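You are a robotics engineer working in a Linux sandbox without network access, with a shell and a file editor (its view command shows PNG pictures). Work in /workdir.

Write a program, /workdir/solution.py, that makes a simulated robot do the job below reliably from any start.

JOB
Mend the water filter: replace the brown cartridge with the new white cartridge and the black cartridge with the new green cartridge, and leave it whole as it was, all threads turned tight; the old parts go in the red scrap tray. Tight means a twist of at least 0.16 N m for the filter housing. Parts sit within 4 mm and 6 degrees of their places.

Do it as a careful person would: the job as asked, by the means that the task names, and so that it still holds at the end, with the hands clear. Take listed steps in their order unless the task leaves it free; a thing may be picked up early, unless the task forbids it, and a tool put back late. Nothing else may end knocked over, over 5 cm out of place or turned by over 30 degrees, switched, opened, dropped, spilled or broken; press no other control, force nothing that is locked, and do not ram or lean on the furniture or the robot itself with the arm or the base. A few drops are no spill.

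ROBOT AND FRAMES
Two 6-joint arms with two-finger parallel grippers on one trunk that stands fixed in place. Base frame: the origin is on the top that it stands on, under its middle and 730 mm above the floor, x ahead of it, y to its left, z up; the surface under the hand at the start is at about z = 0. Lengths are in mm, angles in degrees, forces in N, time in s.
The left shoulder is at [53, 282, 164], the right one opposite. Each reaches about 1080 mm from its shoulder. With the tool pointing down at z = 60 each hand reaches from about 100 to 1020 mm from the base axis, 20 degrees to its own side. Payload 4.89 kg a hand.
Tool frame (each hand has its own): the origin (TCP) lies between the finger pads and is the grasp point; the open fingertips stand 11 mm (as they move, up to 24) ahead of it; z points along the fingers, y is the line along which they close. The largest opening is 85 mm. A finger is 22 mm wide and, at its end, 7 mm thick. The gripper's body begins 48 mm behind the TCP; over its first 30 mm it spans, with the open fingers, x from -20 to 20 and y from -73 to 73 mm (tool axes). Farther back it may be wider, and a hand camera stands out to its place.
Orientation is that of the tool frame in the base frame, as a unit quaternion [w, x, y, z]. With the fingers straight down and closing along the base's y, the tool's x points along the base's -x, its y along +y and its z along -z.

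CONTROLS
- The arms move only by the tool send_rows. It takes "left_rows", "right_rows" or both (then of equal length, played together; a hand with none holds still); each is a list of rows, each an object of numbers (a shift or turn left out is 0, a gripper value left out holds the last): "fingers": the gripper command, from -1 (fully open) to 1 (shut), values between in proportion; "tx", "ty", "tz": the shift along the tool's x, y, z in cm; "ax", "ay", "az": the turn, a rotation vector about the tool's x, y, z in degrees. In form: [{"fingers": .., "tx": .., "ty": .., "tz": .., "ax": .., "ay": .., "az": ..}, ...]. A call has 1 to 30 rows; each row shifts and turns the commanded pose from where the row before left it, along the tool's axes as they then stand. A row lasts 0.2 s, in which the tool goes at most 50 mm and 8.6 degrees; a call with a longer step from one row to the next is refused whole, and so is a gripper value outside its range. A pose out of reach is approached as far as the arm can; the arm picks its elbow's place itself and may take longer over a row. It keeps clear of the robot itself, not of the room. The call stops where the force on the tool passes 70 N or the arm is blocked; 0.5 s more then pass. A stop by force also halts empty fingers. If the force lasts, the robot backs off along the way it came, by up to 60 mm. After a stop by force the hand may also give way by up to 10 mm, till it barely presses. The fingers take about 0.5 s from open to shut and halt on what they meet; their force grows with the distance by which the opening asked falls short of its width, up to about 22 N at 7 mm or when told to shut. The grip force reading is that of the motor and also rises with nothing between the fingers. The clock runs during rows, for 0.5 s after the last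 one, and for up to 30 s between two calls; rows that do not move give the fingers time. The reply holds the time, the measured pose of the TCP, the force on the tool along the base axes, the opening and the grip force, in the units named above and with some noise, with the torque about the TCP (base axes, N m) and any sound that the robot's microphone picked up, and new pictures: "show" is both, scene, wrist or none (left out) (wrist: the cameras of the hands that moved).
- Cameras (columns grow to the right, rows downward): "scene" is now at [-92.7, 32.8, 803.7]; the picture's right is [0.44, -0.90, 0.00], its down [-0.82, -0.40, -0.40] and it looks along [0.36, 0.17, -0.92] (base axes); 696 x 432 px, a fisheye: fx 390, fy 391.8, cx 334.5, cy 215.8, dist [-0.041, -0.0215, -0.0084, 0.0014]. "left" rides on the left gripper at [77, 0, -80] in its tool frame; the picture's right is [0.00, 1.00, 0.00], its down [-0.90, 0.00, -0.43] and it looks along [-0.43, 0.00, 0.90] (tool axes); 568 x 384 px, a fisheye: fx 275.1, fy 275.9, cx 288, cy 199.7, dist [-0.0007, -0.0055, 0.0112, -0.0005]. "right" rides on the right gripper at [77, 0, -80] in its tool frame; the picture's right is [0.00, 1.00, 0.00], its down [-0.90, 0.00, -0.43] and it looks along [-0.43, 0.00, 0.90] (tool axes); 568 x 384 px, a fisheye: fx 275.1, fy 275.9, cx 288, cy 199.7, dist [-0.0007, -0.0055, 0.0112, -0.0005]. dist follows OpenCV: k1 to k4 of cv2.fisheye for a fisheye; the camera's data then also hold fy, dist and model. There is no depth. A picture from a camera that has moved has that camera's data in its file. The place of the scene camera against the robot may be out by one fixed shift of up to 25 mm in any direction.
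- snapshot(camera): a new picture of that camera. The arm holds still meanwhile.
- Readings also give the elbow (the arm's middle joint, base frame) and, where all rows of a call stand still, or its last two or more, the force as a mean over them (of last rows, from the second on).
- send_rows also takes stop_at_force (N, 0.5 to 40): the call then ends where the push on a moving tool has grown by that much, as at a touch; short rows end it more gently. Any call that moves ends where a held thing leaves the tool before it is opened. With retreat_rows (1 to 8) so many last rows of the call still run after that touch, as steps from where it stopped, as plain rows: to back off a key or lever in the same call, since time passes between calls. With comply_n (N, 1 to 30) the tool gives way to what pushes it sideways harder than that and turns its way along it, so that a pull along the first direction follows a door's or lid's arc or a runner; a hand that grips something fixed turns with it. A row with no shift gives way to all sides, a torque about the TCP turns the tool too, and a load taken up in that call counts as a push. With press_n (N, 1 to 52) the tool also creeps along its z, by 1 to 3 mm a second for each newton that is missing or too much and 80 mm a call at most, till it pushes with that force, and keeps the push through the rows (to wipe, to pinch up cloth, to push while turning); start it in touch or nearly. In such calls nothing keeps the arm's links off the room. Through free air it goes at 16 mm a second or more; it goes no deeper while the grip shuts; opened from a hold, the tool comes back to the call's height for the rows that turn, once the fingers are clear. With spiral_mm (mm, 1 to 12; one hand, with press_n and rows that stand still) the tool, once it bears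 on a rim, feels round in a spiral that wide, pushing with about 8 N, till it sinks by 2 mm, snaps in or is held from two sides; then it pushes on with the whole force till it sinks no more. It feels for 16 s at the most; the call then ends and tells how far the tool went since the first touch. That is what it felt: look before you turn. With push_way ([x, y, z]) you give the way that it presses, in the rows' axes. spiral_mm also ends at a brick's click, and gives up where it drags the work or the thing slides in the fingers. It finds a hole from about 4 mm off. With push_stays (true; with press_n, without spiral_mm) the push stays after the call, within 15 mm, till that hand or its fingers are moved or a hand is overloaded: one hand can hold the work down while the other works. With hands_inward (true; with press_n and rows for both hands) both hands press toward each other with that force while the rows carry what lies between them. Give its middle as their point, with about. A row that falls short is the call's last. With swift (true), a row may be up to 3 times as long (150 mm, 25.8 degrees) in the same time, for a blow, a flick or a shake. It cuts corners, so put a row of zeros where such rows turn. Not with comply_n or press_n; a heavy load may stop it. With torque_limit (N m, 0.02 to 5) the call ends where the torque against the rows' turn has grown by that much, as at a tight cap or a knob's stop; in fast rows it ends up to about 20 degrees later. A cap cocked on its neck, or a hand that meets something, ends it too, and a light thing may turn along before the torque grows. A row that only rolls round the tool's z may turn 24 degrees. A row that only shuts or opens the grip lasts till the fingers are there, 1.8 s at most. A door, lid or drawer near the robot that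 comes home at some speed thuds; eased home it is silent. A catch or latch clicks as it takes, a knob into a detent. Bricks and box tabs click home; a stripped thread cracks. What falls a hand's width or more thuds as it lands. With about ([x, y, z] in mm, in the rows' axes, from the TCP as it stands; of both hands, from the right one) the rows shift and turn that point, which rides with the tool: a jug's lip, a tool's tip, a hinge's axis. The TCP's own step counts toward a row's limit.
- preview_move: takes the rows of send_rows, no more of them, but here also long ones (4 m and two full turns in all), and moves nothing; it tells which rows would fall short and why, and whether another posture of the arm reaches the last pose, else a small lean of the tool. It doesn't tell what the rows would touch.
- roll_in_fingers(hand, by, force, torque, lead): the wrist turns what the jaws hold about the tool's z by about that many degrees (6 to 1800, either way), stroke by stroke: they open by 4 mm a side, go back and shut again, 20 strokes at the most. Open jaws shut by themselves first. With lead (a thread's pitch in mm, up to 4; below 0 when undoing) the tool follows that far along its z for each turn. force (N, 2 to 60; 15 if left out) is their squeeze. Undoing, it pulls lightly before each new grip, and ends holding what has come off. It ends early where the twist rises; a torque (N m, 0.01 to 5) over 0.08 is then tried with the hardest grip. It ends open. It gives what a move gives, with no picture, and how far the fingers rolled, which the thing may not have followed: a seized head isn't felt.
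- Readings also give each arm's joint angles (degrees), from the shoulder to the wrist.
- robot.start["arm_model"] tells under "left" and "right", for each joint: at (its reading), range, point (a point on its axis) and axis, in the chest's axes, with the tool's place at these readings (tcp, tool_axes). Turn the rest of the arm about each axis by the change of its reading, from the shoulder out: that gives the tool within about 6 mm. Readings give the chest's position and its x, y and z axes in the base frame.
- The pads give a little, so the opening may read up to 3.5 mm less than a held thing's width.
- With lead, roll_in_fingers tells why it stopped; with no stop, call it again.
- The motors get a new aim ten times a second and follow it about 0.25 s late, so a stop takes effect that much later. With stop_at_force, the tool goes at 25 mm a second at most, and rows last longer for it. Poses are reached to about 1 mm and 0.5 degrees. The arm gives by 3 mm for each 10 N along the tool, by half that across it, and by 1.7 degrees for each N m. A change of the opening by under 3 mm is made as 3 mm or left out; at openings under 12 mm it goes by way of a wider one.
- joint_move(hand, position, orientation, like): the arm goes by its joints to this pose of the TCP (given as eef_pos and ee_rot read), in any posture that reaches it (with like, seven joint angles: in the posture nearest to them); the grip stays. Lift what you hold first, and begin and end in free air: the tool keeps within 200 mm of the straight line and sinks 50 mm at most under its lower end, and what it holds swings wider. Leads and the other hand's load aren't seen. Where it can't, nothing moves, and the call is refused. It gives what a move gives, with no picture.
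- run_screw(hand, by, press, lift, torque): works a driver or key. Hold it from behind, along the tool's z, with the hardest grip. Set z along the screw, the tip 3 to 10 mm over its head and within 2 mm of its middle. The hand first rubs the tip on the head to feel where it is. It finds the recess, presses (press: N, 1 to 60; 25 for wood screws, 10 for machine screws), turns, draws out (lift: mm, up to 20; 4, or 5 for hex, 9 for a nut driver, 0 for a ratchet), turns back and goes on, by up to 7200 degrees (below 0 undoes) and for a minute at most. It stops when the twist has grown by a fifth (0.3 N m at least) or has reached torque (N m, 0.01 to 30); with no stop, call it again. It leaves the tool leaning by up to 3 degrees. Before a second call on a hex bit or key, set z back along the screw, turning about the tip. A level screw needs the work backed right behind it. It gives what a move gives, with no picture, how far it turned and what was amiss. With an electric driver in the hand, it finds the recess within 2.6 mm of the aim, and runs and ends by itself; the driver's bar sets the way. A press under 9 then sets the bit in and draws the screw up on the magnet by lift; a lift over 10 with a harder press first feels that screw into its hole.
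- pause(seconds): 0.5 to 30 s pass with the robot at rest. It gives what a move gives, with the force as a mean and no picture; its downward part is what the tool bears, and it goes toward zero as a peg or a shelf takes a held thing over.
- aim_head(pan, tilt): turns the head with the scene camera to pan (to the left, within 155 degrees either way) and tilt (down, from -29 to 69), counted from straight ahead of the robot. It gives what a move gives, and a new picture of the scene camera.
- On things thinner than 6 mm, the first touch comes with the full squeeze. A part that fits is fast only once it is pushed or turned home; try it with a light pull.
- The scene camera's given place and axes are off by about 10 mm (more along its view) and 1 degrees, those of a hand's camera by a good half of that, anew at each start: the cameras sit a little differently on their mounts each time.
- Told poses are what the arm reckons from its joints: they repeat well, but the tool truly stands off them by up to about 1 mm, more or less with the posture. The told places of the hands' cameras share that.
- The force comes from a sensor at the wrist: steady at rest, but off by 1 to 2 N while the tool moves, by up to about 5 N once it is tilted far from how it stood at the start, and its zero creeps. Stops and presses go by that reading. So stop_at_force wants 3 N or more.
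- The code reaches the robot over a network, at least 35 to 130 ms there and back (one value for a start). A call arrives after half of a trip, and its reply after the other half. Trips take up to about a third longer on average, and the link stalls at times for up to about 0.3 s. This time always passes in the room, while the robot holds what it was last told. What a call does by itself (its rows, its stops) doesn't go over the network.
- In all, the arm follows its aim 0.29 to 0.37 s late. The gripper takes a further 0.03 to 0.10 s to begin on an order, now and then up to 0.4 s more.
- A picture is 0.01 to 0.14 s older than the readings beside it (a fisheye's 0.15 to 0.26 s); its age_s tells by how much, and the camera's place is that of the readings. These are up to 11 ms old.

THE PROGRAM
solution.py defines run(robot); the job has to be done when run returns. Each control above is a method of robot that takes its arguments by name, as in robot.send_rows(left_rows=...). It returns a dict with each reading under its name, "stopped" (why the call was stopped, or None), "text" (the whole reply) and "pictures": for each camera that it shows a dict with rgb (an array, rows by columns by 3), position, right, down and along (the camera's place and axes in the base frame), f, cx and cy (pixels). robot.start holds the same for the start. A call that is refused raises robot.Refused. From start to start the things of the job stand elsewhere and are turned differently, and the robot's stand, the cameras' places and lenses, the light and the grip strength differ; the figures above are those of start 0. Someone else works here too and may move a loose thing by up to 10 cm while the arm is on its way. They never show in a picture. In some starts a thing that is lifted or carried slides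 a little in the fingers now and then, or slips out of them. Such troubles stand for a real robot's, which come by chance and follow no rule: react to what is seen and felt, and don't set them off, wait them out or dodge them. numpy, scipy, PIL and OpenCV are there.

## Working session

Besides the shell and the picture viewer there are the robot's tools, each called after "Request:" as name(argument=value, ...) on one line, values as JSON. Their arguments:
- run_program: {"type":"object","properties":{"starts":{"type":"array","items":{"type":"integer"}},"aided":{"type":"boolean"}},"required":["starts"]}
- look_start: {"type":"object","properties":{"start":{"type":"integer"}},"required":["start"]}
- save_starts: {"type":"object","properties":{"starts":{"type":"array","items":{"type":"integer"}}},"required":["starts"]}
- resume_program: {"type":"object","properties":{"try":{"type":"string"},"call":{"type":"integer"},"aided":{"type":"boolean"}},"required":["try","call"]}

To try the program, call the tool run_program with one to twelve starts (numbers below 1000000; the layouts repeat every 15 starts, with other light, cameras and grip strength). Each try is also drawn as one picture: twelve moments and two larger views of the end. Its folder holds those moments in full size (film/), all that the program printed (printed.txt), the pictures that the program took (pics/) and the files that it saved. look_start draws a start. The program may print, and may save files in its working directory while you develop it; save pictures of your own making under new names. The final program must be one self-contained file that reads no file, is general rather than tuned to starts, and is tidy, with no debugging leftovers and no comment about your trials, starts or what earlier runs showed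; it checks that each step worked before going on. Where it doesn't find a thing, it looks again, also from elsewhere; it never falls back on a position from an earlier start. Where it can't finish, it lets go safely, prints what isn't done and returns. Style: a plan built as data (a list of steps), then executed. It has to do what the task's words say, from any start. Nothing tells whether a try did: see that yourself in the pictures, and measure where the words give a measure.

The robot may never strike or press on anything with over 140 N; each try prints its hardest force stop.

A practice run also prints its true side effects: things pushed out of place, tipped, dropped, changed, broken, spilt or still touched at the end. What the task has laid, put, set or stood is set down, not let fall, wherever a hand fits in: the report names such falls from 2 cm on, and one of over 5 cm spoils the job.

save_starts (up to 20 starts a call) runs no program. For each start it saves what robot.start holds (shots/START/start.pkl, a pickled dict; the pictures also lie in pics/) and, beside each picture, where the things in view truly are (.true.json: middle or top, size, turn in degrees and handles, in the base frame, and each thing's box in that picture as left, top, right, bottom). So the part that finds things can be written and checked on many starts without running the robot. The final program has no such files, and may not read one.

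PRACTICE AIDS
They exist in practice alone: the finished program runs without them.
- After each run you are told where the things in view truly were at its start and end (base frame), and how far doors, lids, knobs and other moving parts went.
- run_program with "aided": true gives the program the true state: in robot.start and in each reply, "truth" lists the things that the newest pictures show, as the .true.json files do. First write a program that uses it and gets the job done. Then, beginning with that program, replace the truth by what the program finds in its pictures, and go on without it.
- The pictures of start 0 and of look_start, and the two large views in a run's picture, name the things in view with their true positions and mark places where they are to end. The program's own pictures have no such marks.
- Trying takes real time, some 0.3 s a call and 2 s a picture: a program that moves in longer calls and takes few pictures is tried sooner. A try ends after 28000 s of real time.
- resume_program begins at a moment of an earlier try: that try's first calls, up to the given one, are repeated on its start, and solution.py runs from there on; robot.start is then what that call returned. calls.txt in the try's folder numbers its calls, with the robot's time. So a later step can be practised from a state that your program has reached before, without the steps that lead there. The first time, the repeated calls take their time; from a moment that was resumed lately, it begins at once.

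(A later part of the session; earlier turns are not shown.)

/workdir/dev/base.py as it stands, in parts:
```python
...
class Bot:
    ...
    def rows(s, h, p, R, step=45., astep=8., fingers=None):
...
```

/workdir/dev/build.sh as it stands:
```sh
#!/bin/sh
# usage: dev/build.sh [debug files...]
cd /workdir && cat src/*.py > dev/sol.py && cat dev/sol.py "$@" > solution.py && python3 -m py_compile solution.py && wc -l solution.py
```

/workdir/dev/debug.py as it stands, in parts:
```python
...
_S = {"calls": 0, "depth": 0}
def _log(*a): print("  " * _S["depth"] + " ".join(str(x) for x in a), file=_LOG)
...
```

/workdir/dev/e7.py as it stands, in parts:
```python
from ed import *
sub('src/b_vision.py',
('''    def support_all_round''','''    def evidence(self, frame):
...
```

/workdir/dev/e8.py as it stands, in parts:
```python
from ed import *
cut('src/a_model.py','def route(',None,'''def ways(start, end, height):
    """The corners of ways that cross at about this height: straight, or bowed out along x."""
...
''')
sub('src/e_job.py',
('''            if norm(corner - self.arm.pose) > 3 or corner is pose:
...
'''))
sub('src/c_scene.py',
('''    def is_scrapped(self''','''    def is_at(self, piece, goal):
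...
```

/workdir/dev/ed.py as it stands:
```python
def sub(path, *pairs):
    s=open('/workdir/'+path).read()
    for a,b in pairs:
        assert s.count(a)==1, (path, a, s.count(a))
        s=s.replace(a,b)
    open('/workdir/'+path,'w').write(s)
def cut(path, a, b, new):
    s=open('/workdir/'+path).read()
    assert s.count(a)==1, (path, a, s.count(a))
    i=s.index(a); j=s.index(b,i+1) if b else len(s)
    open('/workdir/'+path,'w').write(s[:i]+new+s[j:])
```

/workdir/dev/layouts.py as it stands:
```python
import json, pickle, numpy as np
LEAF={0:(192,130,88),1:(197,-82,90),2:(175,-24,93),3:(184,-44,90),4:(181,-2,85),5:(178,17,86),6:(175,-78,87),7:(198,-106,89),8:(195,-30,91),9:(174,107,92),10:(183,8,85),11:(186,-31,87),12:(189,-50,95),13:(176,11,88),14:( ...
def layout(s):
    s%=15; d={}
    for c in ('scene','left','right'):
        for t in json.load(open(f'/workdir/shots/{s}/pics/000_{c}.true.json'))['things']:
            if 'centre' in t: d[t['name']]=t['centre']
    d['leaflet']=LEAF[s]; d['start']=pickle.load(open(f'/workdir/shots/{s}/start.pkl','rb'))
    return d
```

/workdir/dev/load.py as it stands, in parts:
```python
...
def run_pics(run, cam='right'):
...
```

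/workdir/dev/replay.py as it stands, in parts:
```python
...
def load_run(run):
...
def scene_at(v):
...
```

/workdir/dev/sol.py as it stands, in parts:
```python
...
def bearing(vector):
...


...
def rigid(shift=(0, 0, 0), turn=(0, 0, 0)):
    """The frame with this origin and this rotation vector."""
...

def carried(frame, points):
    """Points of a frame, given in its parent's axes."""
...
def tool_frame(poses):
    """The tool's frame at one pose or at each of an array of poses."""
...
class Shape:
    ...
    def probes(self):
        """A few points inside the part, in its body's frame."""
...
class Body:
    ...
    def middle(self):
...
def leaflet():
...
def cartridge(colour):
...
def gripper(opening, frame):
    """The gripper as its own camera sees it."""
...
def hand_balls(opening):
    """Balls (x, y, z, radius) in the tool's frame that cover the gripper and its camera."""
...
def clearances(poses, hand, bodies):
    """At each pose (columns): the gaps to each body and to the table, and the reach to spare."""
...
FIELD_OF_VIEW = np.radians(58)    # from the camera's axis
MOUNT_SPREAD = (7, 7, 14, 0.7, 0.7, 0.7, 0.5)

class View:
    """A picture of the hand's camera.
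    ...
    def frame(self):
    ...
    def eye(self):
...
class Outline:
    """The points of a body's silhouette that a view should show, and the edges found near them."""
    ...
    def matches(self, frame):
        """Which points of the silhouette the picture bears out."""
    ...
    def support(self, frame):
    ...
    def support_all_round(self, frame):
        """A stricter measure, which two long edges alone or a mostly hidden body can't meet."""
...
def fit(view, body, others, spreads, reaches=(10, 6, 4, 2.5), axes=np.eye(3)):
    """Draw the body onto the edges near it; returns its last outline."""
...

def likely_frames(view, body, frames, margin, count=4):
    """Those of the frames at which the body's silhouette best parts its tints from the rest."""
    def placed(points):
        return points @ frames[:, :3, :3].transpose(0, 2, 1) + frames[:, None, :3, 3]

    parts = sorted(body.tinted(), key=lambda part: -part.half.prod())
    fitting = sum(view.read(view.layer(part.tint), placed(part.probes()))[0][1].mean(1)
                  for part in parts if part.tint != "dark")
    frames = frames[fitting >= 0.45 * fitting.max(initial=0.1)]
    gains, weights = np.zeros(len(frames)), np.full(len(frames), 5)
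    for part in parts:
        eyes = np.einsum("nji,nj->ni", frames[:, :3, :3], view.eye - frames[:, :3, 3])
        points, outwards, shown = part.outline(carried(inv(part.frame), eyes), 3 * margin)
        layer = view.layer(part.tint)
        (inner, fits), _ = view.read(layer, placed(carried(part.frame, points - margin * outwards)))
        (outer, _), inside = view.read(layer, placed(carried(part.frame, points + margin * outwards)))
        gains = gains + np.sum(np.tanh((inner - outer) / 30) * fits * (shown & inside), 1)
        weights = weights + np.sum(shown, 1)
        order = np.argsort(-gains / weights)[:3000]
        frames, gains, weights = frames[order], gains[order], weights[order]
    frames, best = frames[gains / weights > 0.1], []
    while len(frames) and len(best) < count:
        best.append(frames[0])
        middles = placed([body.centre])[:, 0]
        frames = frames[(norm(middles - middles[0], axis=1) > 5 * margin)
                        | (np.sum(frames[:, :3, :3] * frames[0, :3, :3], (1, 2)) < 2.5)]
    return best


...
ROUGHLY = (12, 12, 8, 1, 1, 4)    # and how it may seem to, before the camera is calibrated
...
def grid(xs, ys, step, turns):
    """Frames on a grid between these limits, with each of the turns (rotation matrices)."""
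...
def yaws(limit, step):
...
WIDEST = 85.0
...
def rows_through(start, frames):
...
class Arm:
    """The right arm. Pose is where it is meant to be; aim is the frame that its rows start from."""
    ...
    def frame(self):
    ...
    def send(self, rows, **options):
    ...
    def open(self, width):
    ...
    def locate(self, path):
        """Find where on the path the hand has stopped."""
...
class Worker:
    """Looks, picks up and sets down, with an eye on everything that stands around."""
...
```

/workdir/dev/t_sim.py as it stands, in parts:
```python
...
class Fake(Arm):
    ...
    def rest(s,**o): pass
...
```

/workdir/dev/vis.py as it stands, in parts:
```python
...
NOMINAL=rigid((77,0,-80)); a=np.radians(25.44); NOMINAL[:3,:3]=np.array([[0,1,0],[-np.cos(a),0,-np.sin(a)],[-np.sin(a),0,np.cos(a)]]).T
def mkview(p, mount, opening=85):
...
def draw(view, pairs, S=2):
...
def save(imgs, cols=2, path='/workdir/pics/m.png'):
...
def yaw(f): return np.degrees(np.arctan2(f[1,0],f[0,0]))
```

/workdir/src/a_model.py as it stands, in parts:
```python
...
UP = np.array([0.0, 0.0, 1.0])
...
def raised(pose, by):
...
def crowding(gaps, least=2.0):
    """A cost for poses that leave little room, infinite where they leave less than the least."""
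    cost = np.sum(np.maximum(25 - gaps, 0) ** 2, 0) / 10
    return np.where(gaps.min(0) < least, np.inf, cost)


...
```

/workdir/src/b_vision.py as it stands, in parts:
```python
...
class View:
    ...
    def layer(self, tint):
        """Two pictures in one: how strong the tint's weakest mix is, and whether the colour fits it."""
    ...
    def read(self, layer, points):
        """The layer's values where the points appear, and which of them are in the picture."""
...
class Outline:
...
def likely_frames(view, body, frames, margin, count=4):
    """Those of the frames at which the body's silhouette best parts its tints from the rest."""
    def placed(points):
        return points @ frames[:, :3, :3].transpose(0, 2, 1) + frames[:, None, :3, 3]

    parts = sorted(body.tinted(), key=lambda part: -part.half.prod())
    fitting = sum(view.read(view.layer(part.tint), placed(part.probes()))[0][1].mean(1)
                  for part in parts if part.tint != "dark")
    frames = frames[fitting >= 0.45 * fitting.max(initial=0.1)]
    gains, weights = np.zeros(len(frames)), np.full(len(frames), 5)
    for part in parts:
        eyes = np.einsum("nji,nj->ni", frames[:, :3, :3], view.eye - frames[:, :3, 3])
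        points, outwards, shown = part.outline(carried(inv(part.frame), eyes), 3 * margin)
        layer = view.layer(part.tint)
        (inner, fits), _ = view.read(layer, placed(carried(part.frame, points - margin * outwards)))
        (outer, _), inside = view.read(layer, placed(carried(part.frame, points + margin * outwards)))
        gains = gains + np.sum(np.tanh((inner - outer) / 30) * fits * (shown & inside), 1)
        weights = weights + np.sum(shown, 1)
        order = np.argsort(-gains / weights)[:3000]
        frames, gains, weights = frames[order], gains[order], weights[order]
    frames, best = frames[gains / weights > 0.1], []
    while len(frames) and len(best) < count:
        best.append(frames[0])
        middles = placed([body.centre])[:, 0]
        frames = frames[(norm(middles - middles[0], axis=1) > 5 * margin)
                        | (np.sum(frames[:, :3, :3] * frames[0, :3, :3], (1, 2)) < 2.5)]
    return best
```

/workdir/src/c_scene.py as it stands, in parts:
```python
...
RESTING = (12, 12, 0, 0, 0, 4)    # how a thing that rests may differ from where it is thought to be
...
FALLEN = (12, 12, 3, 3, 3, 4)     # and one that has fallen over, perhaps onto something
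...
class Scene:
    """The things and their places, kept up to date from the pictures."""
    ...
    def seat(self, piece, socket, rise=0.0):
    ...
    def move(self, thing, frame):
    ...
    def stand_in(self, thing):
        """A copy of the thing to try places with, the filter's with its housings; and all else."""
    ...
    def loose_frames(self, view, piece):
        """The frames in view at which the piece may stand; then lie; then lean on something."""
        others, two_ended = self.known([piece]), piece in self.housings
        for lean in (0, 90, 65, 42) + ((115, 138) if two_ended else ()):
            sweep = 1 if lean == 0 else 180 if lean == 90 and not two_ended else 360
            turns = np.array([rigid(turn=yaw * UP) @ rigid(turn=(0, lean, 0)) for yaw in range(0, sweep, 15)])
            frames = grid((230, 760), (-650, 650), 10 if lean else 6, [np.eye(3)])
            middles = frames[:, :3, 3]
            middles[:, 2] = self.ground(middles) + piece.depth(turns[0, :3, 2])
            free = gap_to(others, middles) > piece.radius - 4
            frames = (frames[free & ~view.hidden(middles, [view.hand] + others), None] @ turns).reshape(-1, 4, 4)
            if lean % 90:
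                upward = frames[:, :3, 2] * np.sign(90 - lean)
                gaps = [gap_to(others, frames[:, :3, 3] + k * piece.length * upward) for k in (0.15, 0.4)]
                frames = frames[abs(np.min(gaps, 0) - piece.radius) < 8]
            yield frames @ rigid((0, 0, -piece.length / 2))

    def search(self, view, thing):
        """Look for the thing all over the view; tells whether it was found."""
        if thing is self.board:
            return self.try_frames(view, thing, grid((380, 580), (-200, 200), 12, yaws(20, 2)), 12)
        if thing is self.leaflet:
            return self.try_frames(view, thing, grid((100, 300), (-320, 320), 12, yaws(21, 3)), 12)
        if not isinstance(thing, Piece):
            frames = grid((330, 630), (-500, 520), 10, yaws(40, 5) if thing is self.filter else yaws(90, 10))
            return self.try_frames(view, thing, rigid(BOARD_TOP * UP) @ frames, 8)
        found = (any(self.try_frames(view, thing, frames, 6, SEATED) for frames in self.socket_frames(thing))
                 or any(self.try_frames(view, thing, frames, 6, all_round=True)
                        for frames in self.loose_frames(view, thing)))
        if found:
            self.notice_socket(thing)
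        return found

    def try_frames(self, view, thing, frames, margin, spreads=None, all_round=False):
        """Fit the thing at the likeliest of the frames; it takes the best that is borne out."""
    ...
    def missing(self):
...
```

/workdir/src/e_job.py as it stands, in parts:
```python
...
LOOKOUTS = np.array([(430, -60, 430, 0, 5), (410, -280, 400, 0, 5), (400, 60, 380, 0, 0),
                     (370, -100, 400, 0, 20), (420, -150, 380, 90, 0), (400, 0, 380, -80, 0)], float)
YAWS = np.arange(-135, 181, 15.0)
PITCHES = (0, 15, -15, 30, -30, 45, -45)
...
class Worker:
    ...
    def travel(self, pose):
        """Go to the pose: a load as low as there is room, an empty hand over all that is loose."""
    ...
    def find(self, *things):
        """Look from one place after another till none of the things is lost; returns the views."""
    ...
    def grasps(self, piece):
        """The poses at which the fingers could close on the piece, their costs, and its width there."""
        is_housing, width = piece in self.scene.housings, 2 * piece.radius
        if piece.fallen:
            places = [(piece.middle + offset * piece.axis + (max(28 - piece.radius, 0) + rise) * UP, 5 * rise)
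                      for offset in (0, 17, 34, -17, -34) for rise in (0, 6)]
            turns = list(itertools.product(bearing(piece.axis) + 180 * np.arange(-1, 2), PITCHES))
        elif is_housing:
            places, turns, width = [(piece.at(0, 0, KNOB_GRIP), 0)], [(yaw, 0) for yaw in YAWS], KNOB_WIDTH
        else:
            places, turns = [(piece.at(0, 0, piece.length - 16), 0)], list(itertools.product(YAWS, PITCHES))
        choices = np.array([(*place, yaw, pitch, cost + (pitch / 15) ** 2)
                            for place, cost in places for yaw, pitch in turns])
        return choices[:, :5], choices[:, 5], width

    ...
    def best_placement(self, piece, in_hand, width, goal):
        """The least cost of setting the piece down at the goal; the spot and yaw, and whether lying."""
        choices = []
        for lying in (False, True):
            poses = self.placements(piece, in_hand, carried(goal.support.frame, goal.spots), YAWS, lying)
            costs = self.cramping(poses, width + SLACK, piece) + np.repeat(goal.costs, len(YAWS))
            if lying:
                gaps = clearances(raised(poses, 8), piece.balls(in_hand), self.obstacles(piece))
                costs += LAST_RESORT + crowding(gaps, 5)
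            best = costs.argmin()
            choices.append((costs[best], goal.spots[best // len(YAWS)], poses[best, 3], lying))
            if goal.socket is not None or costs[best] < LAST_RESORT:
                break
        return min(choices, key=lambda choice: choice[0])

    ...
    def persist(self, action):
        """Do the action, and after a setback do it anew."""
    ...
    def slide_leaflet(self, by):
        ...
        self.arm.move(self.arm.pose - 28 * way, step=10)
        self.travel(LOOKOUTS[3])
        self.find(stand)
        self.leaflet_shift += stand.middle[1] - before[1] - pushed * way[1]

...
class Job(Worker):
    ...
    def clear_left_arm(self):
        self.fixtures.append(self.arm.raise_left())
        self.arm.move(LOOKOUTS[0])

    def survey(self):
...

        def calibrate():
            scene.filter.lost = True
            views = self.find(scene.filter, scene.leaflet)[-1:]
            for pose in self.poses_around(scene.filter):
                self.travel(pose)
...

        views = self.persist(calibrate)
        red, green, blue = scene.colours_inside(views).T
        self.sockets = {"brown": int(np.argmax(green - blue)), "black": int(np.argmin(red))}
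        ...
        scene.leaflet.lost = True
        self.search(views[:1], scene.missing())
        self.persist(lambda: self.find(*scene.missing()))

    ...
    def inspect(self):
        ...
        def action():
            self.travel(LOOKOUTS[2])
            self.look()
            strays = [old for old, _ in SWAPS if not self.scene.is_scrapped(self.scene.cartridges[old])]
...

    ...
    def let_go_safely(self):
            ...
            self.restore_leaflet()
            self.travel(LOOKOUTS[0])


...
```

```bash
cd /workdir/dev && cat > t_lean3.py <<'EOF'
from replay import *
V=load_run('022_start53')
for t in (553,573.2,597,611.5,617.5):
    v=min(V,key=lambda v:abs(v['t']-t)); sc=scene_at(v); p=sc.cartridges['black']; p.socket=None
    b,o=sc.stand_in(p)
    F=list(sc.loose_frames(v['view'],p))[2]; M=(F@rigid((0,0,47.5)))[:,:3,3]
    near=(norm(M-(388.3,-14.3,48.5),axis=1)<9)&(abs(np.degrees(np.arctan2(F[:,1,2],F[:,0,2]))+33)<10)
    print(t,len(F),near.sum())
    for G in (F,F[near]):
      for b.frame in likely_frames(v['view'],b,G,6,count=7):
        s=(b.middle.round().tolist(),round(bearing(b.axis))); O=fit(v['view'],b,o,FALLEN); print('    ',s,'->',b.middle.round(),'%.0f'%b.lean,O.expected,'s %.2f all %.2f'%(O.support(b.frame),O.support_all_round(b.frame)))
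      print()
EOF
python3 t_lean3.py
```

```text
553 8940 2
     ([300.0, -140.0, 37.0], 90) -> [ 303. -149.   35.] 70 108 s 0.27 all 0.18
     ([300.0, -100.0, 37.0], 90) -> [ 302. -101.   34.] 68 118 s 0.31 all 0.20
     ([300.0, -60.0, 37.0], 90) -> [302. -58.  33.] 65 133 s 0.36 all 0.21
     ([400.0, -20.0, 49.0], -30) -> [393. -18.  52.] 64 108 s 0.50 all 0.16
     ([290.0, -250.0, 37.0], -105) -> [ 296. -258.   36.] 62 77 s 0.37 all 0.13
     ([290.0, -210.0, 37.0], -105) -> [ 297. -216.   30.] 61 86 s 0.43 all 0.25
     ([290.0, -10.0, 37.0], -105) -> [292. -12.  36.] 59 123 s 0.27 all 0.19

     ([390.0, -20.0, 49.0], -30) -> [388. -15.  49.] 65 108 s 0.70 all 0.59

573.2 10886 2
     ([300.0, -170.0, 37.0], 90) -> [ 300. -172.   33.] 66 84 s 0.38 all 0.20
     ([300.0, -210.0, 37.0], 90) -> [ 299. -214.   35.] 69 90 s 0.34 all 0.21
     ([290.0, 90.0, 37.0], -105) -> [294.  92.  32.] 66 96 s 0.45 all 0.20
     ([290.0, -100.0, 37.0], 105) -> [ 295. -104.   36.] 63 95 s 0.41 all 0.27
     ([450.0, 160.0, 49.0], -165) -> [456. 162.  50.] 66 40 s 0.29 all 0.15
     ([280.0, -260.0, 37.0], 75) -> [ 279. -266.   38.] 63 68 s 0.33 all 0.23
     ([290.0, 60.0, 37.0], -105) -> [294.  61.  33.] 66 97 s 0.47 all 0.22

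     ([390.0, -20.0, 49.0], -30) -> [387. -14.  49.] 64 91 s 0.68 all 0.66

597 14118 2
     ([300.0, -50.0, 37.0], 90) -> [301. -47.  35.] 65 58 s 0.35 all 0.28
     ([300.0, 20.0, 37.0], -90) -> [297.  22.  36.] 66 58 s 0.35 all 0.26
     ([300.0, -130.0, 37.0], 90) -> [ 302. -135.   36.] 65 61 s 0.29 all 0.28
     ([300.0, 90.0, 37.0], -90) -> [297.  95.  36.] 65 59 s 0.36 all 0.27
     ([300.0, -180.0, 37.0], 90) -> [ 303. -181.   36.] 65 61 s 0.33 all 0.33
     ([300.0, -90.0, 37.0], 90) -> [298. -90.  36.] 65 57 s 0.39 all 0.37
     ([300.0, 60.0, 37.0], -90) -> [303.  63.  36.] 66 57 s 0.35 all 0.20

     ([390.0, -20.0, 49.0], -30) -> [386. -15.  49.] 63 57 s 0.79 all 0.79

611.5 8963 2
     ([300.0, -140.0, 37.0], 90) -> [ 303. -139.   35.] 69 109 s 0.29 all 0.22
     ([300.0, -100.0, 37.0], 90) -> [ 302. -100.   33.] 68 116 s 0.32 all 0.18
     ([290.0, -10.0, 37.0], -105) -> [292. -15.  33.] 61 118 s 0.24 all 0.13
     ([300.0, -60.0, 37.0], 90) -> [301. -64.  30.] 66 131 s 0.38 all 0.21
     ([400.0, -20.0, 49.0], -30) -> [392. -17.  52.] 65 111 s 0.53 all 0.13
     ([290.0, -250.0, 37.0], -105) -> [ 296. -258.   34.] 63 69 s 0.41 all 0.14
     ([290.0, -200.0, 37.0], -105) -> [ 296. -211.   32.] 57 82 s 0.38 all 0.16

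     ([390.0, -20.0, 49.0], -30) -> [388. -14.  49.] 65 109 s 0.69 all 0.59

617.5 10801 2
     ([300.0, -200.0, 37.0], 90) -> [ 302. -206.   36.] 72 87 s 0.26 all 0.20
     ([610.0, 240.0, 49.0], -135) -> [603. 242.  51.] 64 43 s 0.50 all 0.31
     ([300.0, -160.0, 37.0], 90) -> [ 303. -160.   34.] 68 95 s 0.35 all 0.25
     ([500.0, -40.0, 85.0], 135) -> [496. -45.  85.] 69 77 s 0.43 all 0.32
     ([300.0, -120.0, 37.0], 90) -> [ 302. -120.   35.] 66 108 s 0.36 all 0.23
     ([500.0, -50.0, 85.0], -135) -> [500. -53.  83.] 67 71 s 0.57 all 0.26
     ([300.0, -140.0, 37.0], -90) -> [ 303. -141.   33.] 63 89 s 0.38 all 0.20

     ([390.0, -20.0, 49.0], -30) -> [388. -14.  49.] 67 107 s 0.61 all 0.47
```

```bash
cd /workdir && python3 - <<'EOF'
import sys; sys.path.insert(0,'dev')
from ed import *
sub('src/b_vision.py',
('''        gains = gains + np.sum(np.tanh((inner - outer) / 30) * fits * (shown & inside), 1)
        weights = weights + np.sum(shown, 1)
''','''        worth = shown * (1 + END_WORTH * abs(outwards[..., 2]))
        gains = gains + np.sum(np.tanh((inner - outer) / CONTRAST) * fits * inside * worth, 1)
        weights = weights + np.sum(worth, 1)
'''),
('''MOUNT_SPREAD =''','''CONTRAST = 30.0                   # the step in a tint's mix that makes a plain edge
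END_WORTH = 2.0                   # how much more the ends of a part count than its long sides
MOUNT_SPREAD ='''))
EOF
dev/build.sh dev/debug.py && cd dev && cat > t_lean3.py <<'EOF'
from replay import *
import sol
V=load_run('022_start53'); C=[]
for t in (553,573.2,580.4,587.5,597,611.5,617.5,624.7):
    v=min(V,key=lambda v:abs(v['t']-t)); sc=scene_at(v); p=sc.cartridges['black']; p.socket=None
    C.append((v,sc.stand_in(p)[0],list(sc.loose_frames(v['view'],p))[2]))
for sol.CONTRAST,sol.END_WORTH in ((30,0),(30,2),(30,5),(15,0),(15,2),(15,5),(8,2),(8,5)):
    R=[]
    for v,b,F in C:
        L=likely_frames(v['view'],b,F,6,count=12); r=[k for k,f in enumerate(L) if norm(carried(f,(0,0,47.5))-(388.3,-14.3,48.5))<15 and abs(bearing(f[:3,2])+33)<20]
        R.append(r[0] if r else '-')
    print(sol.CONTRAST,sol.END_WORTH,R)
EOF
python3 t_lean3.py
```

```text
1753 solution.py
30 0 [3, '-', 1, 0, 10, 4, '-', 8]
30 2 [7, 7, 0, 0, 9, 5, '-', 5]
30 5 ['-', 8, 0, 1, '-', '-', '-', 10]
15 0 [4, 0, 0, 0, 2, 4, '-', 1]
15 2 [4, 0, 0, 0, 2, 3, '-', 2]
15 5 [3, 1, 0, 0, 4, 2, '-', 2]
8 2 [2, 0, 0, 0, 1, '-', 10, 1]
8 5 [1, 1, 0, 0, 1, '-', 9, 2]
```

```bash
cd /workdir && python3 - <<'EOF'
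import sys; sys.path.insert(0,'dev')
from ed import *
sub('src/b_vision.py',
('''        worth = shown * (1 + END_WORTH * abs(outwards[..., 2]))
        gains = gains + np.sum(np.tanh((inner - outer) / CONTRAST) * fits * inside * worth, 1)
        weights = weights + np.sum(worth, 1)
''','''        gains = gains + np.sum(np.tanh((inner - outer) / CONTRAST) * fits * (shown & inside), 1)
        weights = weights + np.sum(shown, 1)
'''),
('''END_WORTH = 2.0                   # how much more the ends of a part count than its long sides
''',''),("CONTRAST = 30.0 ","CONTRAST = 15.0 "),("margin, count=4):","margin, count=5):"))
sub('src/c_scene.py',("10 if lean else 6, [np.eye(3)])","10 if lean == 90 else 6, [np.eye(3)])"))
EOF
dev/build.sh dev/debug.py && cd dev && cat > t_survey.py <<'EOF'
"""the first searches of each run, against where the run later had the things"""
from replay import *
import sol, glob, collections
sol.CONTRAST=float(sys.argv[1]); R=collections.Counter()
for run in sorted(x.split('/')[-2] for pat in sys.argv[2:] for x in glob.glob(f'/workdir/runs/{pat}*/views.pkl')):
    V=pickle.load(open(f'/workdir/runs/{run}/views.pkl','rb')); P=run_pics(run)[1:2]
    ref=next(v for v in V if 'green cartridge' in v['things'] and 'white cartridge' in v['things'] and 'board' in v['things'] and 'scrap tray' in v['things'])
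    sc=Scene(); view=View(P[0],gripper(V[0]['opening'],V[0]['tool']),sc.mount); out=[]
    def test(t,tol):
        ok=sc.search(view,t); e=norm((t.frame[:3,3]-ref['things'][t.name][0][:3,3])[:2]) if ok else 0
        r='miss' if not ok else 'ok' if e<tol else 'WRONG'; R[t.name,r]+=1
        if r!='ok': out.append((t.name,r,round(e)))
    test(sc.filter,30); test(sc.leaflet,40)
    sc.mount[:]=ref['mount']; sc.spreads=RESTING; sc.move(sc.filter,ref['things']['filter'][0]); sc.leaflet.lost=True
    for c in ('brown','white','black','green'): sc.cartridges[c]=cartridge(c)
    sc.seat(sc.cartridges['brown'],0); sc.seat(sc.cartridges['black'],1)
    for t in sc.missing(): test(t,12)
    if out: print(run,out,flush=True)
print(sys.argv[1],sorted(R.items()))
EOF
(timeout 560 python3 t_survey.py 30 018 022 026 > /tmp/a.txt & timeout 560 python3 t_survey.py 15 018 022 026 > /tmp/b.txt; wait); cat /tmp/a.txt /tmp/b.txt
```

```text
1751 solution.py
018_start36 [('leaflet', 'miss', 0), ('leaflet', 'miss', 0)]
026_start104 [('leaflet', 'WRONG', 57)]
026_start107 [('leaflet', 'WRONG', 219)]
026_start109 [('green cartridge', 'miss', 0)]
30 [(('board', 'ok'), 24), (('filter', 'ok'), 24), (('green cartridge', 'miss'), 1), (('green cartridge', 'ok'), 23), (('leaflet', 'WRONG'), 2), (('leaflet', 'miss'), 2), (('leaflet', 'ok'), 44), (('scrap tray', 'ok'), 24), (('white cartridge', 'ok'), 24)]
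018_start36 [('leaflet', 'miss', 0), ('leaflet', 'miss', 0)]
018_start40 [('leaflet', 'miss', 0)]
026_start100 [('leaflet', 'miss', 0)]
026_start104 [('leaflet', 'WRONG', 57), ('leaflet', 'WRONG', 53)]
026_start107 [('leaflet', 'WRONG', 219)]
026_start109 [('green cartridge', 'miss', 0)]
15 [(('board', 'ok'), 24), (('filter', 'ok'), 24), (('green cartridge', 'miss'), 1), (('green cartridge', 'ok'), 23), (('leaflet', 'WRONG'), 3), (('leaflet', 'miss'), 4), (('leaflet', 'ok'), 41), (('scrap tray', 'ok'), 24), (('white cartridge', 'ok'), 24)]
```

```bash
cd /workdir/dev && cat > t_leaf2.py <<'EOF'
from replay import *
import sol
imgs=[]
for run in sys.argv[1:]:
    V=pickle.load(open(f'/workdir/runs/{run}/views.pkl','rb')); P=run_pics(run)[1:2]
    ref=next(v for v in V if 'board' in v['things'])
    sc=Scene(); view=View(P[0],gripper(V[0]['opening'],V[0]['tool']),sc.mount); sc.search(view,sc.filter)
    b,o=sc.stand_in(sc.leaflet); print(run,'ref',ref['things']['leaflet'][0][:2,3],V[-1]['things']['leaflet'][0][:2,3])
    for b.frame in likely_frames(view,b,grid((100, 300), (-320, 320), 12, yaws(21, 3)),12):
        s=b.middle[:2]; O=fit(view,b,o,ROUGHLY); print('   ',s,b.middle,'%.0f'%yaw(b.frame),O.expected,O.matches(b.frame).sum(),'s %.2f all %.2f'%(O.support(b.frame),O.support_all_round(b.frame)))
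    ok=sc.search(view,sc.leaflet)
    if not ok: sc.leaflet.frame=ref['things']['leaflet'][0]
    imgs.append(draw(view,[sc.stand_in(sc.leaflet)],2)[:400])
save(imgs,1)
EOF
python3 t_leaf2.py 026_start104 026_start107 018_start36 026_start100
```

```text
026_start104 ref [227.1  -74.94] [227.1  -74.94]
    [220. -20.] [211.74 -20.11   9.03] -0 80 56 s 0.66 all 0.38
    [ 220. -224.] [ 211.67 -225.2     9.31] -0 72 42 s 0.55 all 0.16
    [292. -44.] [302.4  -29.54   1.9 ] -0 104 36 s 0.33 all 0.25
    [220. -92.] [212.75 -87.89  17.48] -0 78 50 s 0.60 all 0.34
    [220. 124.] [211.92 127.34   8.2 ] -0 71 44 s 0.58 all 0.27
026_start107 ref [165.55 193.35] [165.55 193.35]
    [184. -20.] [173.16 -25.05   0.34] 3 70 70 s 0.93 all 0.47
    [160. 184.] [162.05 190.17  -5.3 ] 3 62 52 s 0.78 all 0.35
    [292. -68.] [289.81 -73.32  -1.37] 12 105 25 s 0.23 all 0.17
    [292.  16.] [313.89  31.72  -7.74] -2 104 31 s 0.28 all 0.22
    [160. 280.] [159.17 286.73  -0.51] 2 55 35 s 0.58 all 0.24
018_start36 ref [174.11 -73.74] [165.45 -68.77]
    [292. -32.] [303.19 -19.9  -15.7 ] -6 109 28 s 0.25 all 0.20
    [196. -92.] [187.8  -87.93  -8.93] -11 73 36 s 0.46 all 0.24
    [ 292. -104.] [ 308.78 -125.45   -3.95] 8 109 22 s 0.19 all 0.15
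    [292. 112.] [296.   113.94   1.31] 9 90 18 s 0.19 all 0.12
    [292.  40.] [293.52  40.91   2.05] 7 94 18 s 0.18 all 0.12
026_start100 ref [171.73 -12.4 ] [171.73 -12.4 ]
    [ 292. -128.] [ 298.64 -121.67    8.43] -8 99 19 s 0.18 all 0.13
    [292.  52.] [298.7   57.16  -0.  ] 8 94 15 s 0.15 all 0.10
    [244.  -8.] [246.2  -10.79  -1.44] 21 89 14 s 0.15 all 0.10
    [184. 136.] [182.92 141.99   5.36] -5 64 32 s 0.46 all 0.22
    [292. -56.] [297.95 -65.75 -17.6 ] 7 107 19 s 0.17 all 0.13
```

View /workdir/pics/m.png

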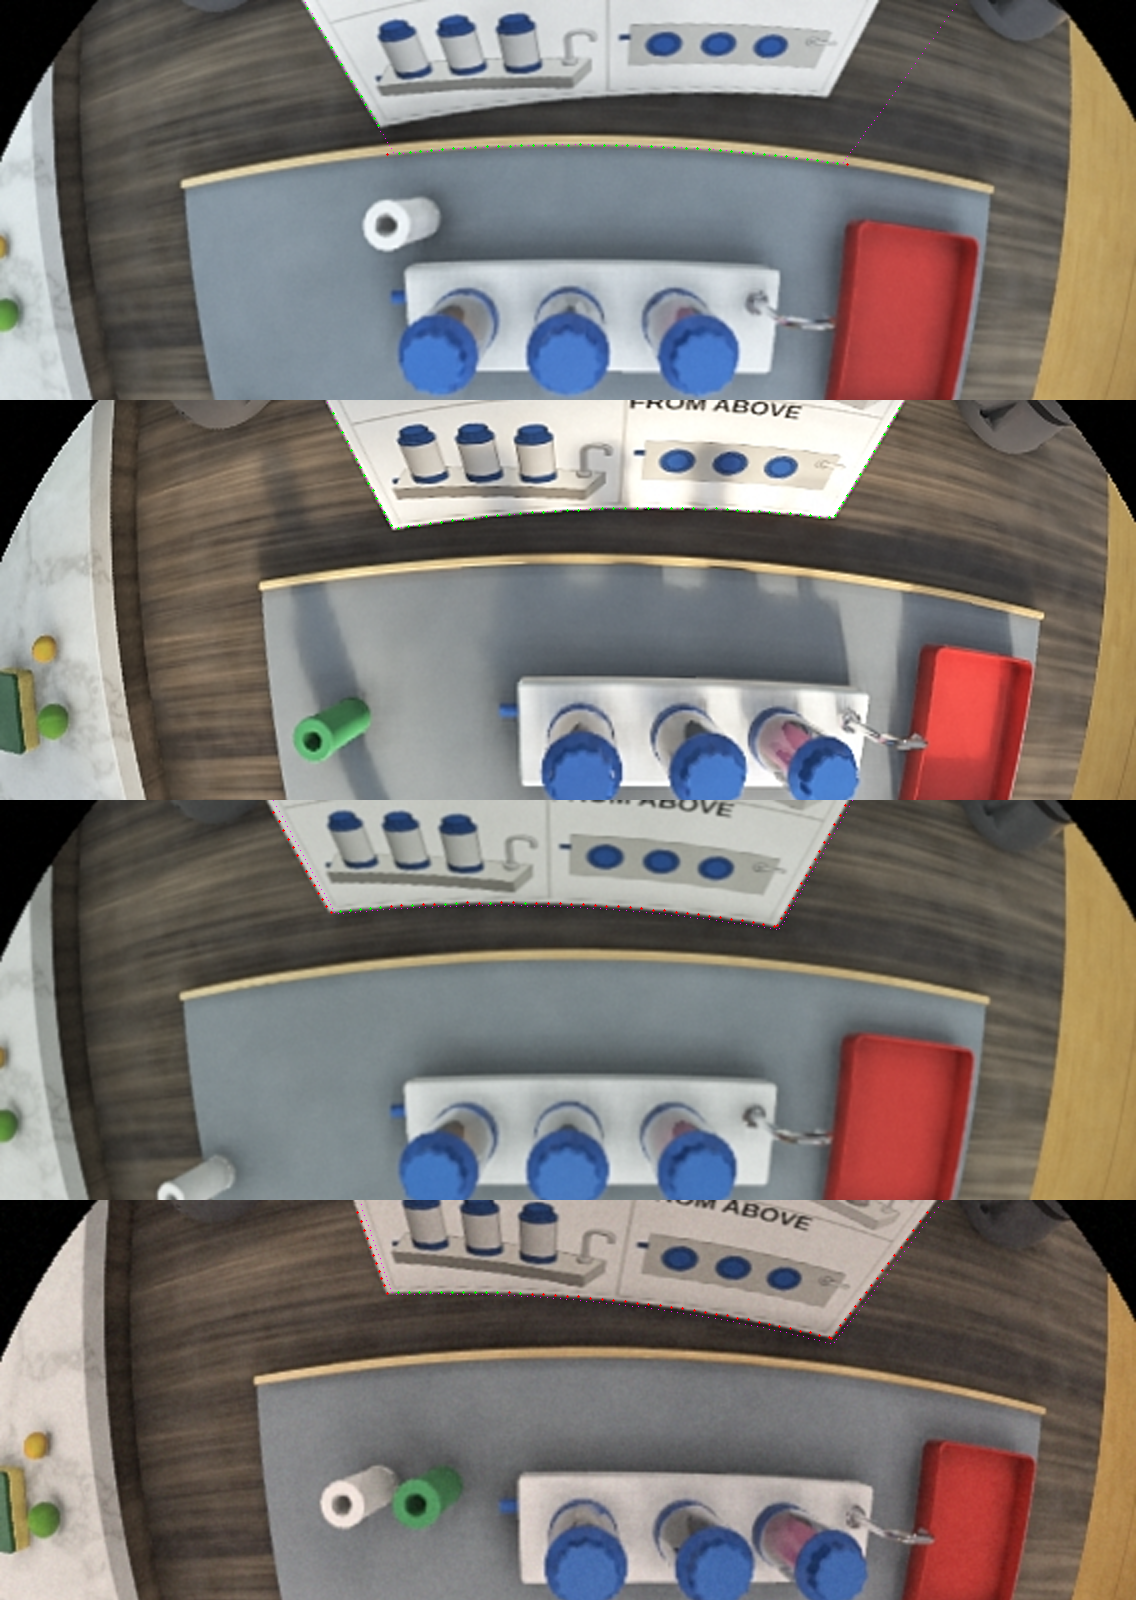

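```bash
cd /workdir/dev && cat > t_leaf3.py <<'EOF'
from replay import *
from t_sim import layout
V=load_run('026_start109'); v=min(V,key=lambda v:abs(v['t']-513.9)); p=dict(v['view'].lens)
L=[layout(k)['leaflet'] for k in range(15)]
for pose in ((370,-100,400,0,20),(370,-20,400,0,25),(400,-20,400,0,30),(400,0,380,0,35),(430,-20,400,0,35),(400,-20,430,0,30),(380,0,430,0,25)):
    f=tool_frame(pose)@NOMINAL; p.update(position=f[:3,3],right=f[:3,0],down=f[:3,1],along=f[:3,2])
    view=mkview(p,np.zeros(7)); S=[]; G=[]
    for l in L:
        for dy in (0,70):
            b=leaflet(); b.frame=rigid((l[0],l[1]+dy*(l[1]<0),0),(0,0,l[2]-90))
            S.append(Outline(view,b,[],1).share_in_view); G.append(clearances(np.array(pose,float),hand_balls(85),[b])[[0,2],0])
    print(pose,'share min %.2f mean %.2f'%(min(S),np.mean(S)),'gap,reach',np.min(G,0))
sc=scene_at(v); save([draw(v['view'],[sc.stand_in(sc.leaflet)],1)],1)
EOF
python3 t_leaf3.py
```

```text
(370, -100, 400, 0, 20) share min 0.64 mean 0.73 gap,reach [45.54 81.06]
(370, -20, 400, 0, 25) share min 0.82 mean 0.89 gap,reach [43.61 78.98]
(400, -20, 400, 0, 30) share min 0.84 mean 0.91 gap,reach [27.09 78.23]
(400, 0, 380, 0, 35) share min 1.00 mean 1.00 gap,reach [21.61 76.54]
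(430, -20, 400, 0, 35) share min 0.90 mean 0.98 gap,reach [ 9.88 71.21]
(400, -20, 430, 0, 30) share min 1.00 mean 1.00 gap,reach [24.77 78.23]
(380, 0, 430, 0, 25) share min 0.95 mean 1.00 gap,reach [38.36 78.72]
```

View /workdir/pics/m.png

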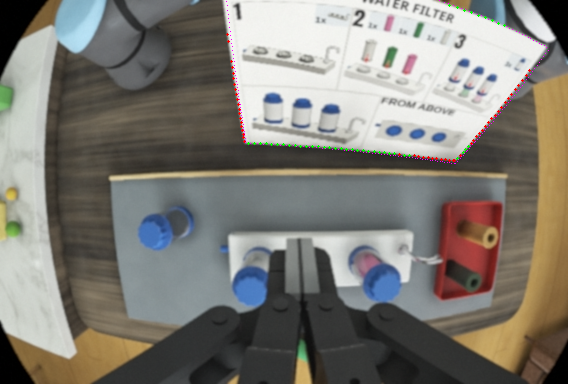

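```bash
cd /workdir && python3 - <<'EOF'
import sys; sys.path.insert(0,'dev')
from ed import *
sub('src/b_vision.py',
('''    fitting = sum(view.read(view.layer(part.tint), placed(part.probes()))[0][1].mean(1)
                  for part in parts if part.tint != "dark")
''','''    fitting = 0
    for part in (part for part in parts if part.tint != "dark"):
        (_, fits), inside = view.read(view.layer(part.tint), placed(part.probes()))
        fitting = fitting + np.sum(fits * inside, 1) / (inside.sum(1) + 0.5)
'''))
sub('src/c_scene.py',
('''            return self.try_frames(view, thing, grid((100, 300), (-320, 320), 12, yaws(21, 3)), 12)
''','''            frames = grid((100, 300), (-320, 320), 12, yaws(21, 3))
            return self.try_frames(view, thing, frames, 12, all_round=True)
'''))
sub('src/e_job.py',
('''                     (370, -100, 400, 0, 20), (420, -150, 380, 90, 0), (400, 0, 380, -80, 0)], float)
''','''                     (380, 0, 430, 0, 25), (420, -150, 380, 90, 0), (400, 0, 380, -80, 0)], float)
OVER_BOARD, _, OVER_TRAY, FACING_LEAFLET = LOOKOUTS[:4]
'''),
("        self.travel(LOOKOUTS[3])\n","        self.travel(FACING_LEAFLET)\n"),
("        self.arm.move(LOOKOUTS[0])\n","        self.arm.move(FACING_LEAFLET)\n"),
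("            self.travel(LOOKOUTS[2])\n","            self.travel(OVER_TRAY)\n"),
("            self.travel(LOOKOUTS[0])\n","            self.travel(OVER_BOARD)\n"),
('''            views = self.find(scene.filter, scene.leaflet)[-1:]
''','''            self.travel(OVER_BOARD)
            views = self.find(scene.filter)[-1:]
'''),
('''        views = self.persist(calibrate)
''','''        leaflet_views = self.persist(lambda: self.find(scene.leaflet))[-1:]
        views = self.persist(calibrate)
'''),
('''        self.search(views[:1], scene.missing())
''','''        self.search(leaflet_views, [scene.leaflet])
        self.search(views[:1], scene.missing())
'''))
EOF
dev/build.sh dev/debug.py && cd dev && cat > t_leaf4.py <<'EOF'
from replay import *
import glob
for run in sorted(x.split('/')[-2] for pat in sys.argv[1:] for x in glob.glob(f'/workdir/runs/{pat}*/views.pkl')):
    V=pickle.load(open(f'/workdir/runs/{run}/views.pkl','rb'))
    if not any(norm(v['tool'][:3,3]-(370,-100,400))<5 for v in V): continue
    for v in load_run(run):
        if norm(v['tool'][:3,3]-(370,-100,400))>5 or 'board' not in v['things']: continue
        sc=scene_at(v); b,o=sc.stand_in(sc.leaflet); out=[]
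        for b.frame in likely_frames(v['view'],b,grid((100, 300), (-320, 320), 12, yaws(21, 3)),12):
            O=fit(v['view'],b,o,RESTING); out.append('%s %.2f/%.2f'%(b.middle[:2].round(),O.support(b.frame),O.support_all_round(b.frame)))
        print(run,[t['centre'][:2] for t in v['truth'] or [] if 'leaflet' in t['name']],*out[:3])
EOF
(python3 t_leaf4.py 018 026 > /tmp/a.txt & python3 t_survey.py 15 018 022 026 | grep -v "^0.*leaflet" > /tmp/b.txt; wait); cat /tmp/a.txt /tmp/b.txt
```

```text
1758 solution.py
018_start36 [[168.0, 5.0]] [168.   7.] 0.95/0.63 [291. -43.] 0.17/0.12 [ 300. -131.] 0.18/0.13
018_start36 [[166.0, -70.0]] [165. -69.] 0.94/0.67 [291. -17.] 0.20/0.14 [118. -16.] 0.34/0.21
026_start101 [] [185.  12.] 0.85/0.66 [135.  73.] 0.45/0.28 [120.  -8.] 0.38/0.24
026_start101 [] [184. -26.] 0.85/0.66 [136.  32.] 0.38/0.24 [103. -63.] 0.29/0.18
026_start108 [] [183.  18.] 0.85/0.66 [134.  78.] 0.39/0.25 [114.  -5.] 0.36/0.23
026_start108 [] [183. -39.] 0.86/0.68 [137. -57.] 0.43/0.29 [132.  14.] 0.40/0.26
026_start109 [] [183.  32.] 0.94/0.68 [287. -92.] 0.21/0.14 [117.  86.] 0.31/0.18
026_start109 [] [182.  -2.] 0.95/0.71 [130. -14.] 0.41/0.26 [137.  60.] 0.38/0.23
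15 [(('board', 'ok'), 24), (('filter', 'ok'), 24), (('green cartridge', 'miss'), 1), (('green cartridge', 'ok'), 23), (('leaflet', 'miss'), 30), (('leaflet', 'ok'), 18), (('scrap tray', 'ok'), 24), (('white cartridge', 'ok'), 24)]
```

```bash
cd /workdir/dev && cat > x_drops.py <<'EOF'


# ---- staged random drops (not part of the final program)
_rng = np.random.default_rng()
_D = {"left": None, "n": 0}
_grip = Worker.grip
def _xgrip(self, piece, width):
    _grip(self, piece, width)
    _D["left"] = _rng.uniform(12, 420) if _rng.random() < 0.5 and not piece.fallen and _D["n"] < 4 and _D.get("last") is not piece else None
Worker.grip = _xgrip
_follow = Arm.follow
def _xfollow(self, poses, **o):
    job = _S.get("job")
    if job is None or job.held is None or _D["left"] is None: return _follow(self, poses, **o)
    run = np.cumsum(norm(np.diff(np.vstack([self.pose, poses])[:, :3], axis=0), axis=1))
    if run[-1] < _D["left"] or len(poses) > 28:
        _D["left"] -= run[-1]; return _follow(self, poses, **o)
    k = int(np.searchsorted(run, _D["left"])); _D["left"] = None; _D["n"] += 1; _D["last"] = job.held
    P = poses[:k + 2]; rows = rows_through(self.aim, tool_frame(P))
    for r in rows[k:]: r["fingers"] = 1 - 2 * (job.width + 14) / WIDEST
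    _log("######## drop", job.held.name, "foot", carried(tool_frame(poses[k]) @ job.in_hand, (0, 0, 0)))
    self.send(rows); self.locate(np.vstack([self.pose, P])); self.rest(); self.rest()
    return False
Arm.follow = _xfollow
_search = Scene.search
def _xsearch(self, view, thing):
    r = _search(self, view, thing)
    if isinstance(thing, Piece) or thing.name == "leaflet":
        n = {"leaflet": "filter leaflet"}.get(thing.name, "filter housing" if thing in self.housings else thing.name)
        T = [(t["centre"], t["tilt"]) for t in _S["reply"].get("truth") or [] if t["name"] == n and (n != "filter housing" or abs(t["centre"][2] - 111) > 1)]
        _log("   @@", r and (thing.middle, round(getattr(thing, "lean", 0))), "truth", T)
    return r
Scene.search = _xsearch
EOF
(python3 t_sim.py 0 1 2 3 4 5 6 7 > /tmp/a.txt & python3 t_sim.py 8 9 10 11 12 13 14 > /tmp/b.txt; wait); cat /tmp/a.txt /tmp/b.txt | cut -c1-230
```

```text
0 ok [592.0, -331.0] [461.0, -173.0] [] high 97 {'scrap tray': (9, 'put the black cart')}  6s
1 ok [510.0, -181.0] [445.0, -237.0] [] high 97 {'scrap tray': (9, 'put the black cart')}  6s
2 ok [609.0, -250.0] [460.0, -279.0] [] high 97 {'scrap tray': (9, 'put the black cart')}  7s
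3 ok [616.0, -319.0] [380.0, -140.0] [(60, 'white', [[406.0, -311.0]]), -60] high 124 {'scrap tray': (9, 'put the black cart')}  6s
4 ok [424.0, -292.0] [607.0, -252.0] [] high 97 {'scrap tray': (9, 'put the black cart')}  6s
5 ok [593.0, -82.0] [485.0, -206.0] [] high 104 {'housing 3': (3, 'put the black cart'), 'scrap tray': (9, 'put the black cart')}  7s
6 ok [516.0, -449.0] [612.0, -255.0] [(80, 'white', [[378.0, -285.0]]), -80] high 97 {'leaflet': (9, 'fit the white cart'), 'scrap tray': (9, 'put the black cart')}  5s
7 ok [532.0, -321.0] [432.0, -267.0] [] high 140 {'scrap tray': (9, 'put the black cart')}  6s
8 ok [579.0, -297.0] [571.0, -33.0] [] high 97 {'scrap tray': (9, 'put the black cart')}  6s
9 ok [534.0, -398.0] [573.0, -114.0] [] high 97 {'scrap tray': (9, 'put the black cart')}  6s
10 ok [435.0, -245.0] [438.0, -183.0] [] high 104 {'housing 3': (3, 'put the black cart'), 'scrap tray': (9, 'put the black cart')}  7s
11 ok [608.0, -323.0] [462.0, -192.0] [(40, 'white', [[406.0, -287.0]]), -40] high 97 {'leaflet': (9, 'put the black cart'), 'scrap tray': (9, 'put the black cart')}  7s
12 ok [514.0, -208.0] [379.0, 93.0] [] high 144 {'scrap tray': (9, 'put the black cart')}  7s
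13 ok [501.0, -241.0] [591.0, -228.0] [] high 104 {'housing 3': (3, 'put the black cart'), 'scrap tray': (9, 'put the black cart')}  7s
14 ok [386.0, -202.0] [606.0, -414.0] [(40, 'green', [[406.0, -311.0]]), -40] high 97 {'scrap tray': (9, 'put the black cart')}  6s
```

```bash
cd /workdir && python3 - <<'EOF'
import sys; sys.path.insert(0,'dev')
from ed import *
sub('src/a_model.py',
("    cost = np.sum(np.maximum(25 - gaps, 0) ** 2, 0) / 10\n","    cost = np.sum(np.maximum(25 - gaps, 0) ** 2 / 10 + 4 * np.maximum(8 - gaps, 0) ** 2, 0)\n"))
sub('src/e_job.py',("+ rise) * UP, 5 * rise)","+ rise) * UP, 10 * rise)"),
("clearances(raised(poses, 8), piece.balls","clearances(raised(poses, 12), piece.balls"),("crowding(gaps, 5)","crowding(gaps, 8)"))
EOF
dev/build.sh dev/debug.py dev/x_drops.py; cd dev; (python3 t_sim.py 0 1 2 3 4 5 6 7 > /tmp/a.txt & python3 t_sim.py 8 9 10 11 12 13 14 > /tmp/b.txt; wait); cat /tmp/a.txt /tmp/b.txt | cut -c1-230 | sed "s/'scrap tray': (9, 'put the black cart')//"
```

```text
1791 solution.py
0 ok [592.0, -331.0] [461.0, -173.0] [] high 97 {}  7s
1 ok [510.0, -181.0] [445.0, -237.0] [] high 97 {}  6s
2 ok [609.0, -250.0] [460.0, -279.0] [] high 97 {}  6s
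3 ok [616.0, -319.0] [380.0, -140.0] [(60, 'white', [[406.0, -311.0]]), -60] high 124 {}  6s
4 ok [424.0, -292.0] [607.0, -252.0] [] high 97 {}  6s
5 ok [593.0, -82.0] [485.0, -206.0] [] high 124 {'leaflet': (10, 'put the black cart'), }  7s
6 ok [516.0, -449.0] [612.0, -255.0] [(80, 'white', [[378.0, -285.0]]), -80] high 97 {'leaflet': (9, 'fit the white cart'), }  5s
7 ok [532.0, -321.0] [432.0, -267.0] [] high 140 {}  6s
8 ok [579.0, -297.0] [571.0, -33.0] [] high 97 {}  6s
9 ok [534.0, -398.0] [573.0, -114.0] [] high 97 {}  6s
10 ok [435.0, -245.0] [438.0, -183.0] [] high 124 {'leaflet': (11, 'put the black cart'), }  7s
11 ok [608.0, -323.0] [462.0, -192.0] [(40, 'white', [[406.0, -287.0]]), -40] high 97 {}  6s
12 ok [514.0, -208.0] [379.0, 93.0] [] high 144 {}  6s
13 ok [501.0, -241.0] [591.0, -228.0] [] high 124 {}  7s
14 ok [386.0, -202.0] [606.0, -414.0] [(40, 'green', [[406.0, -311.0]]), -40] high 97 {}  6s
```

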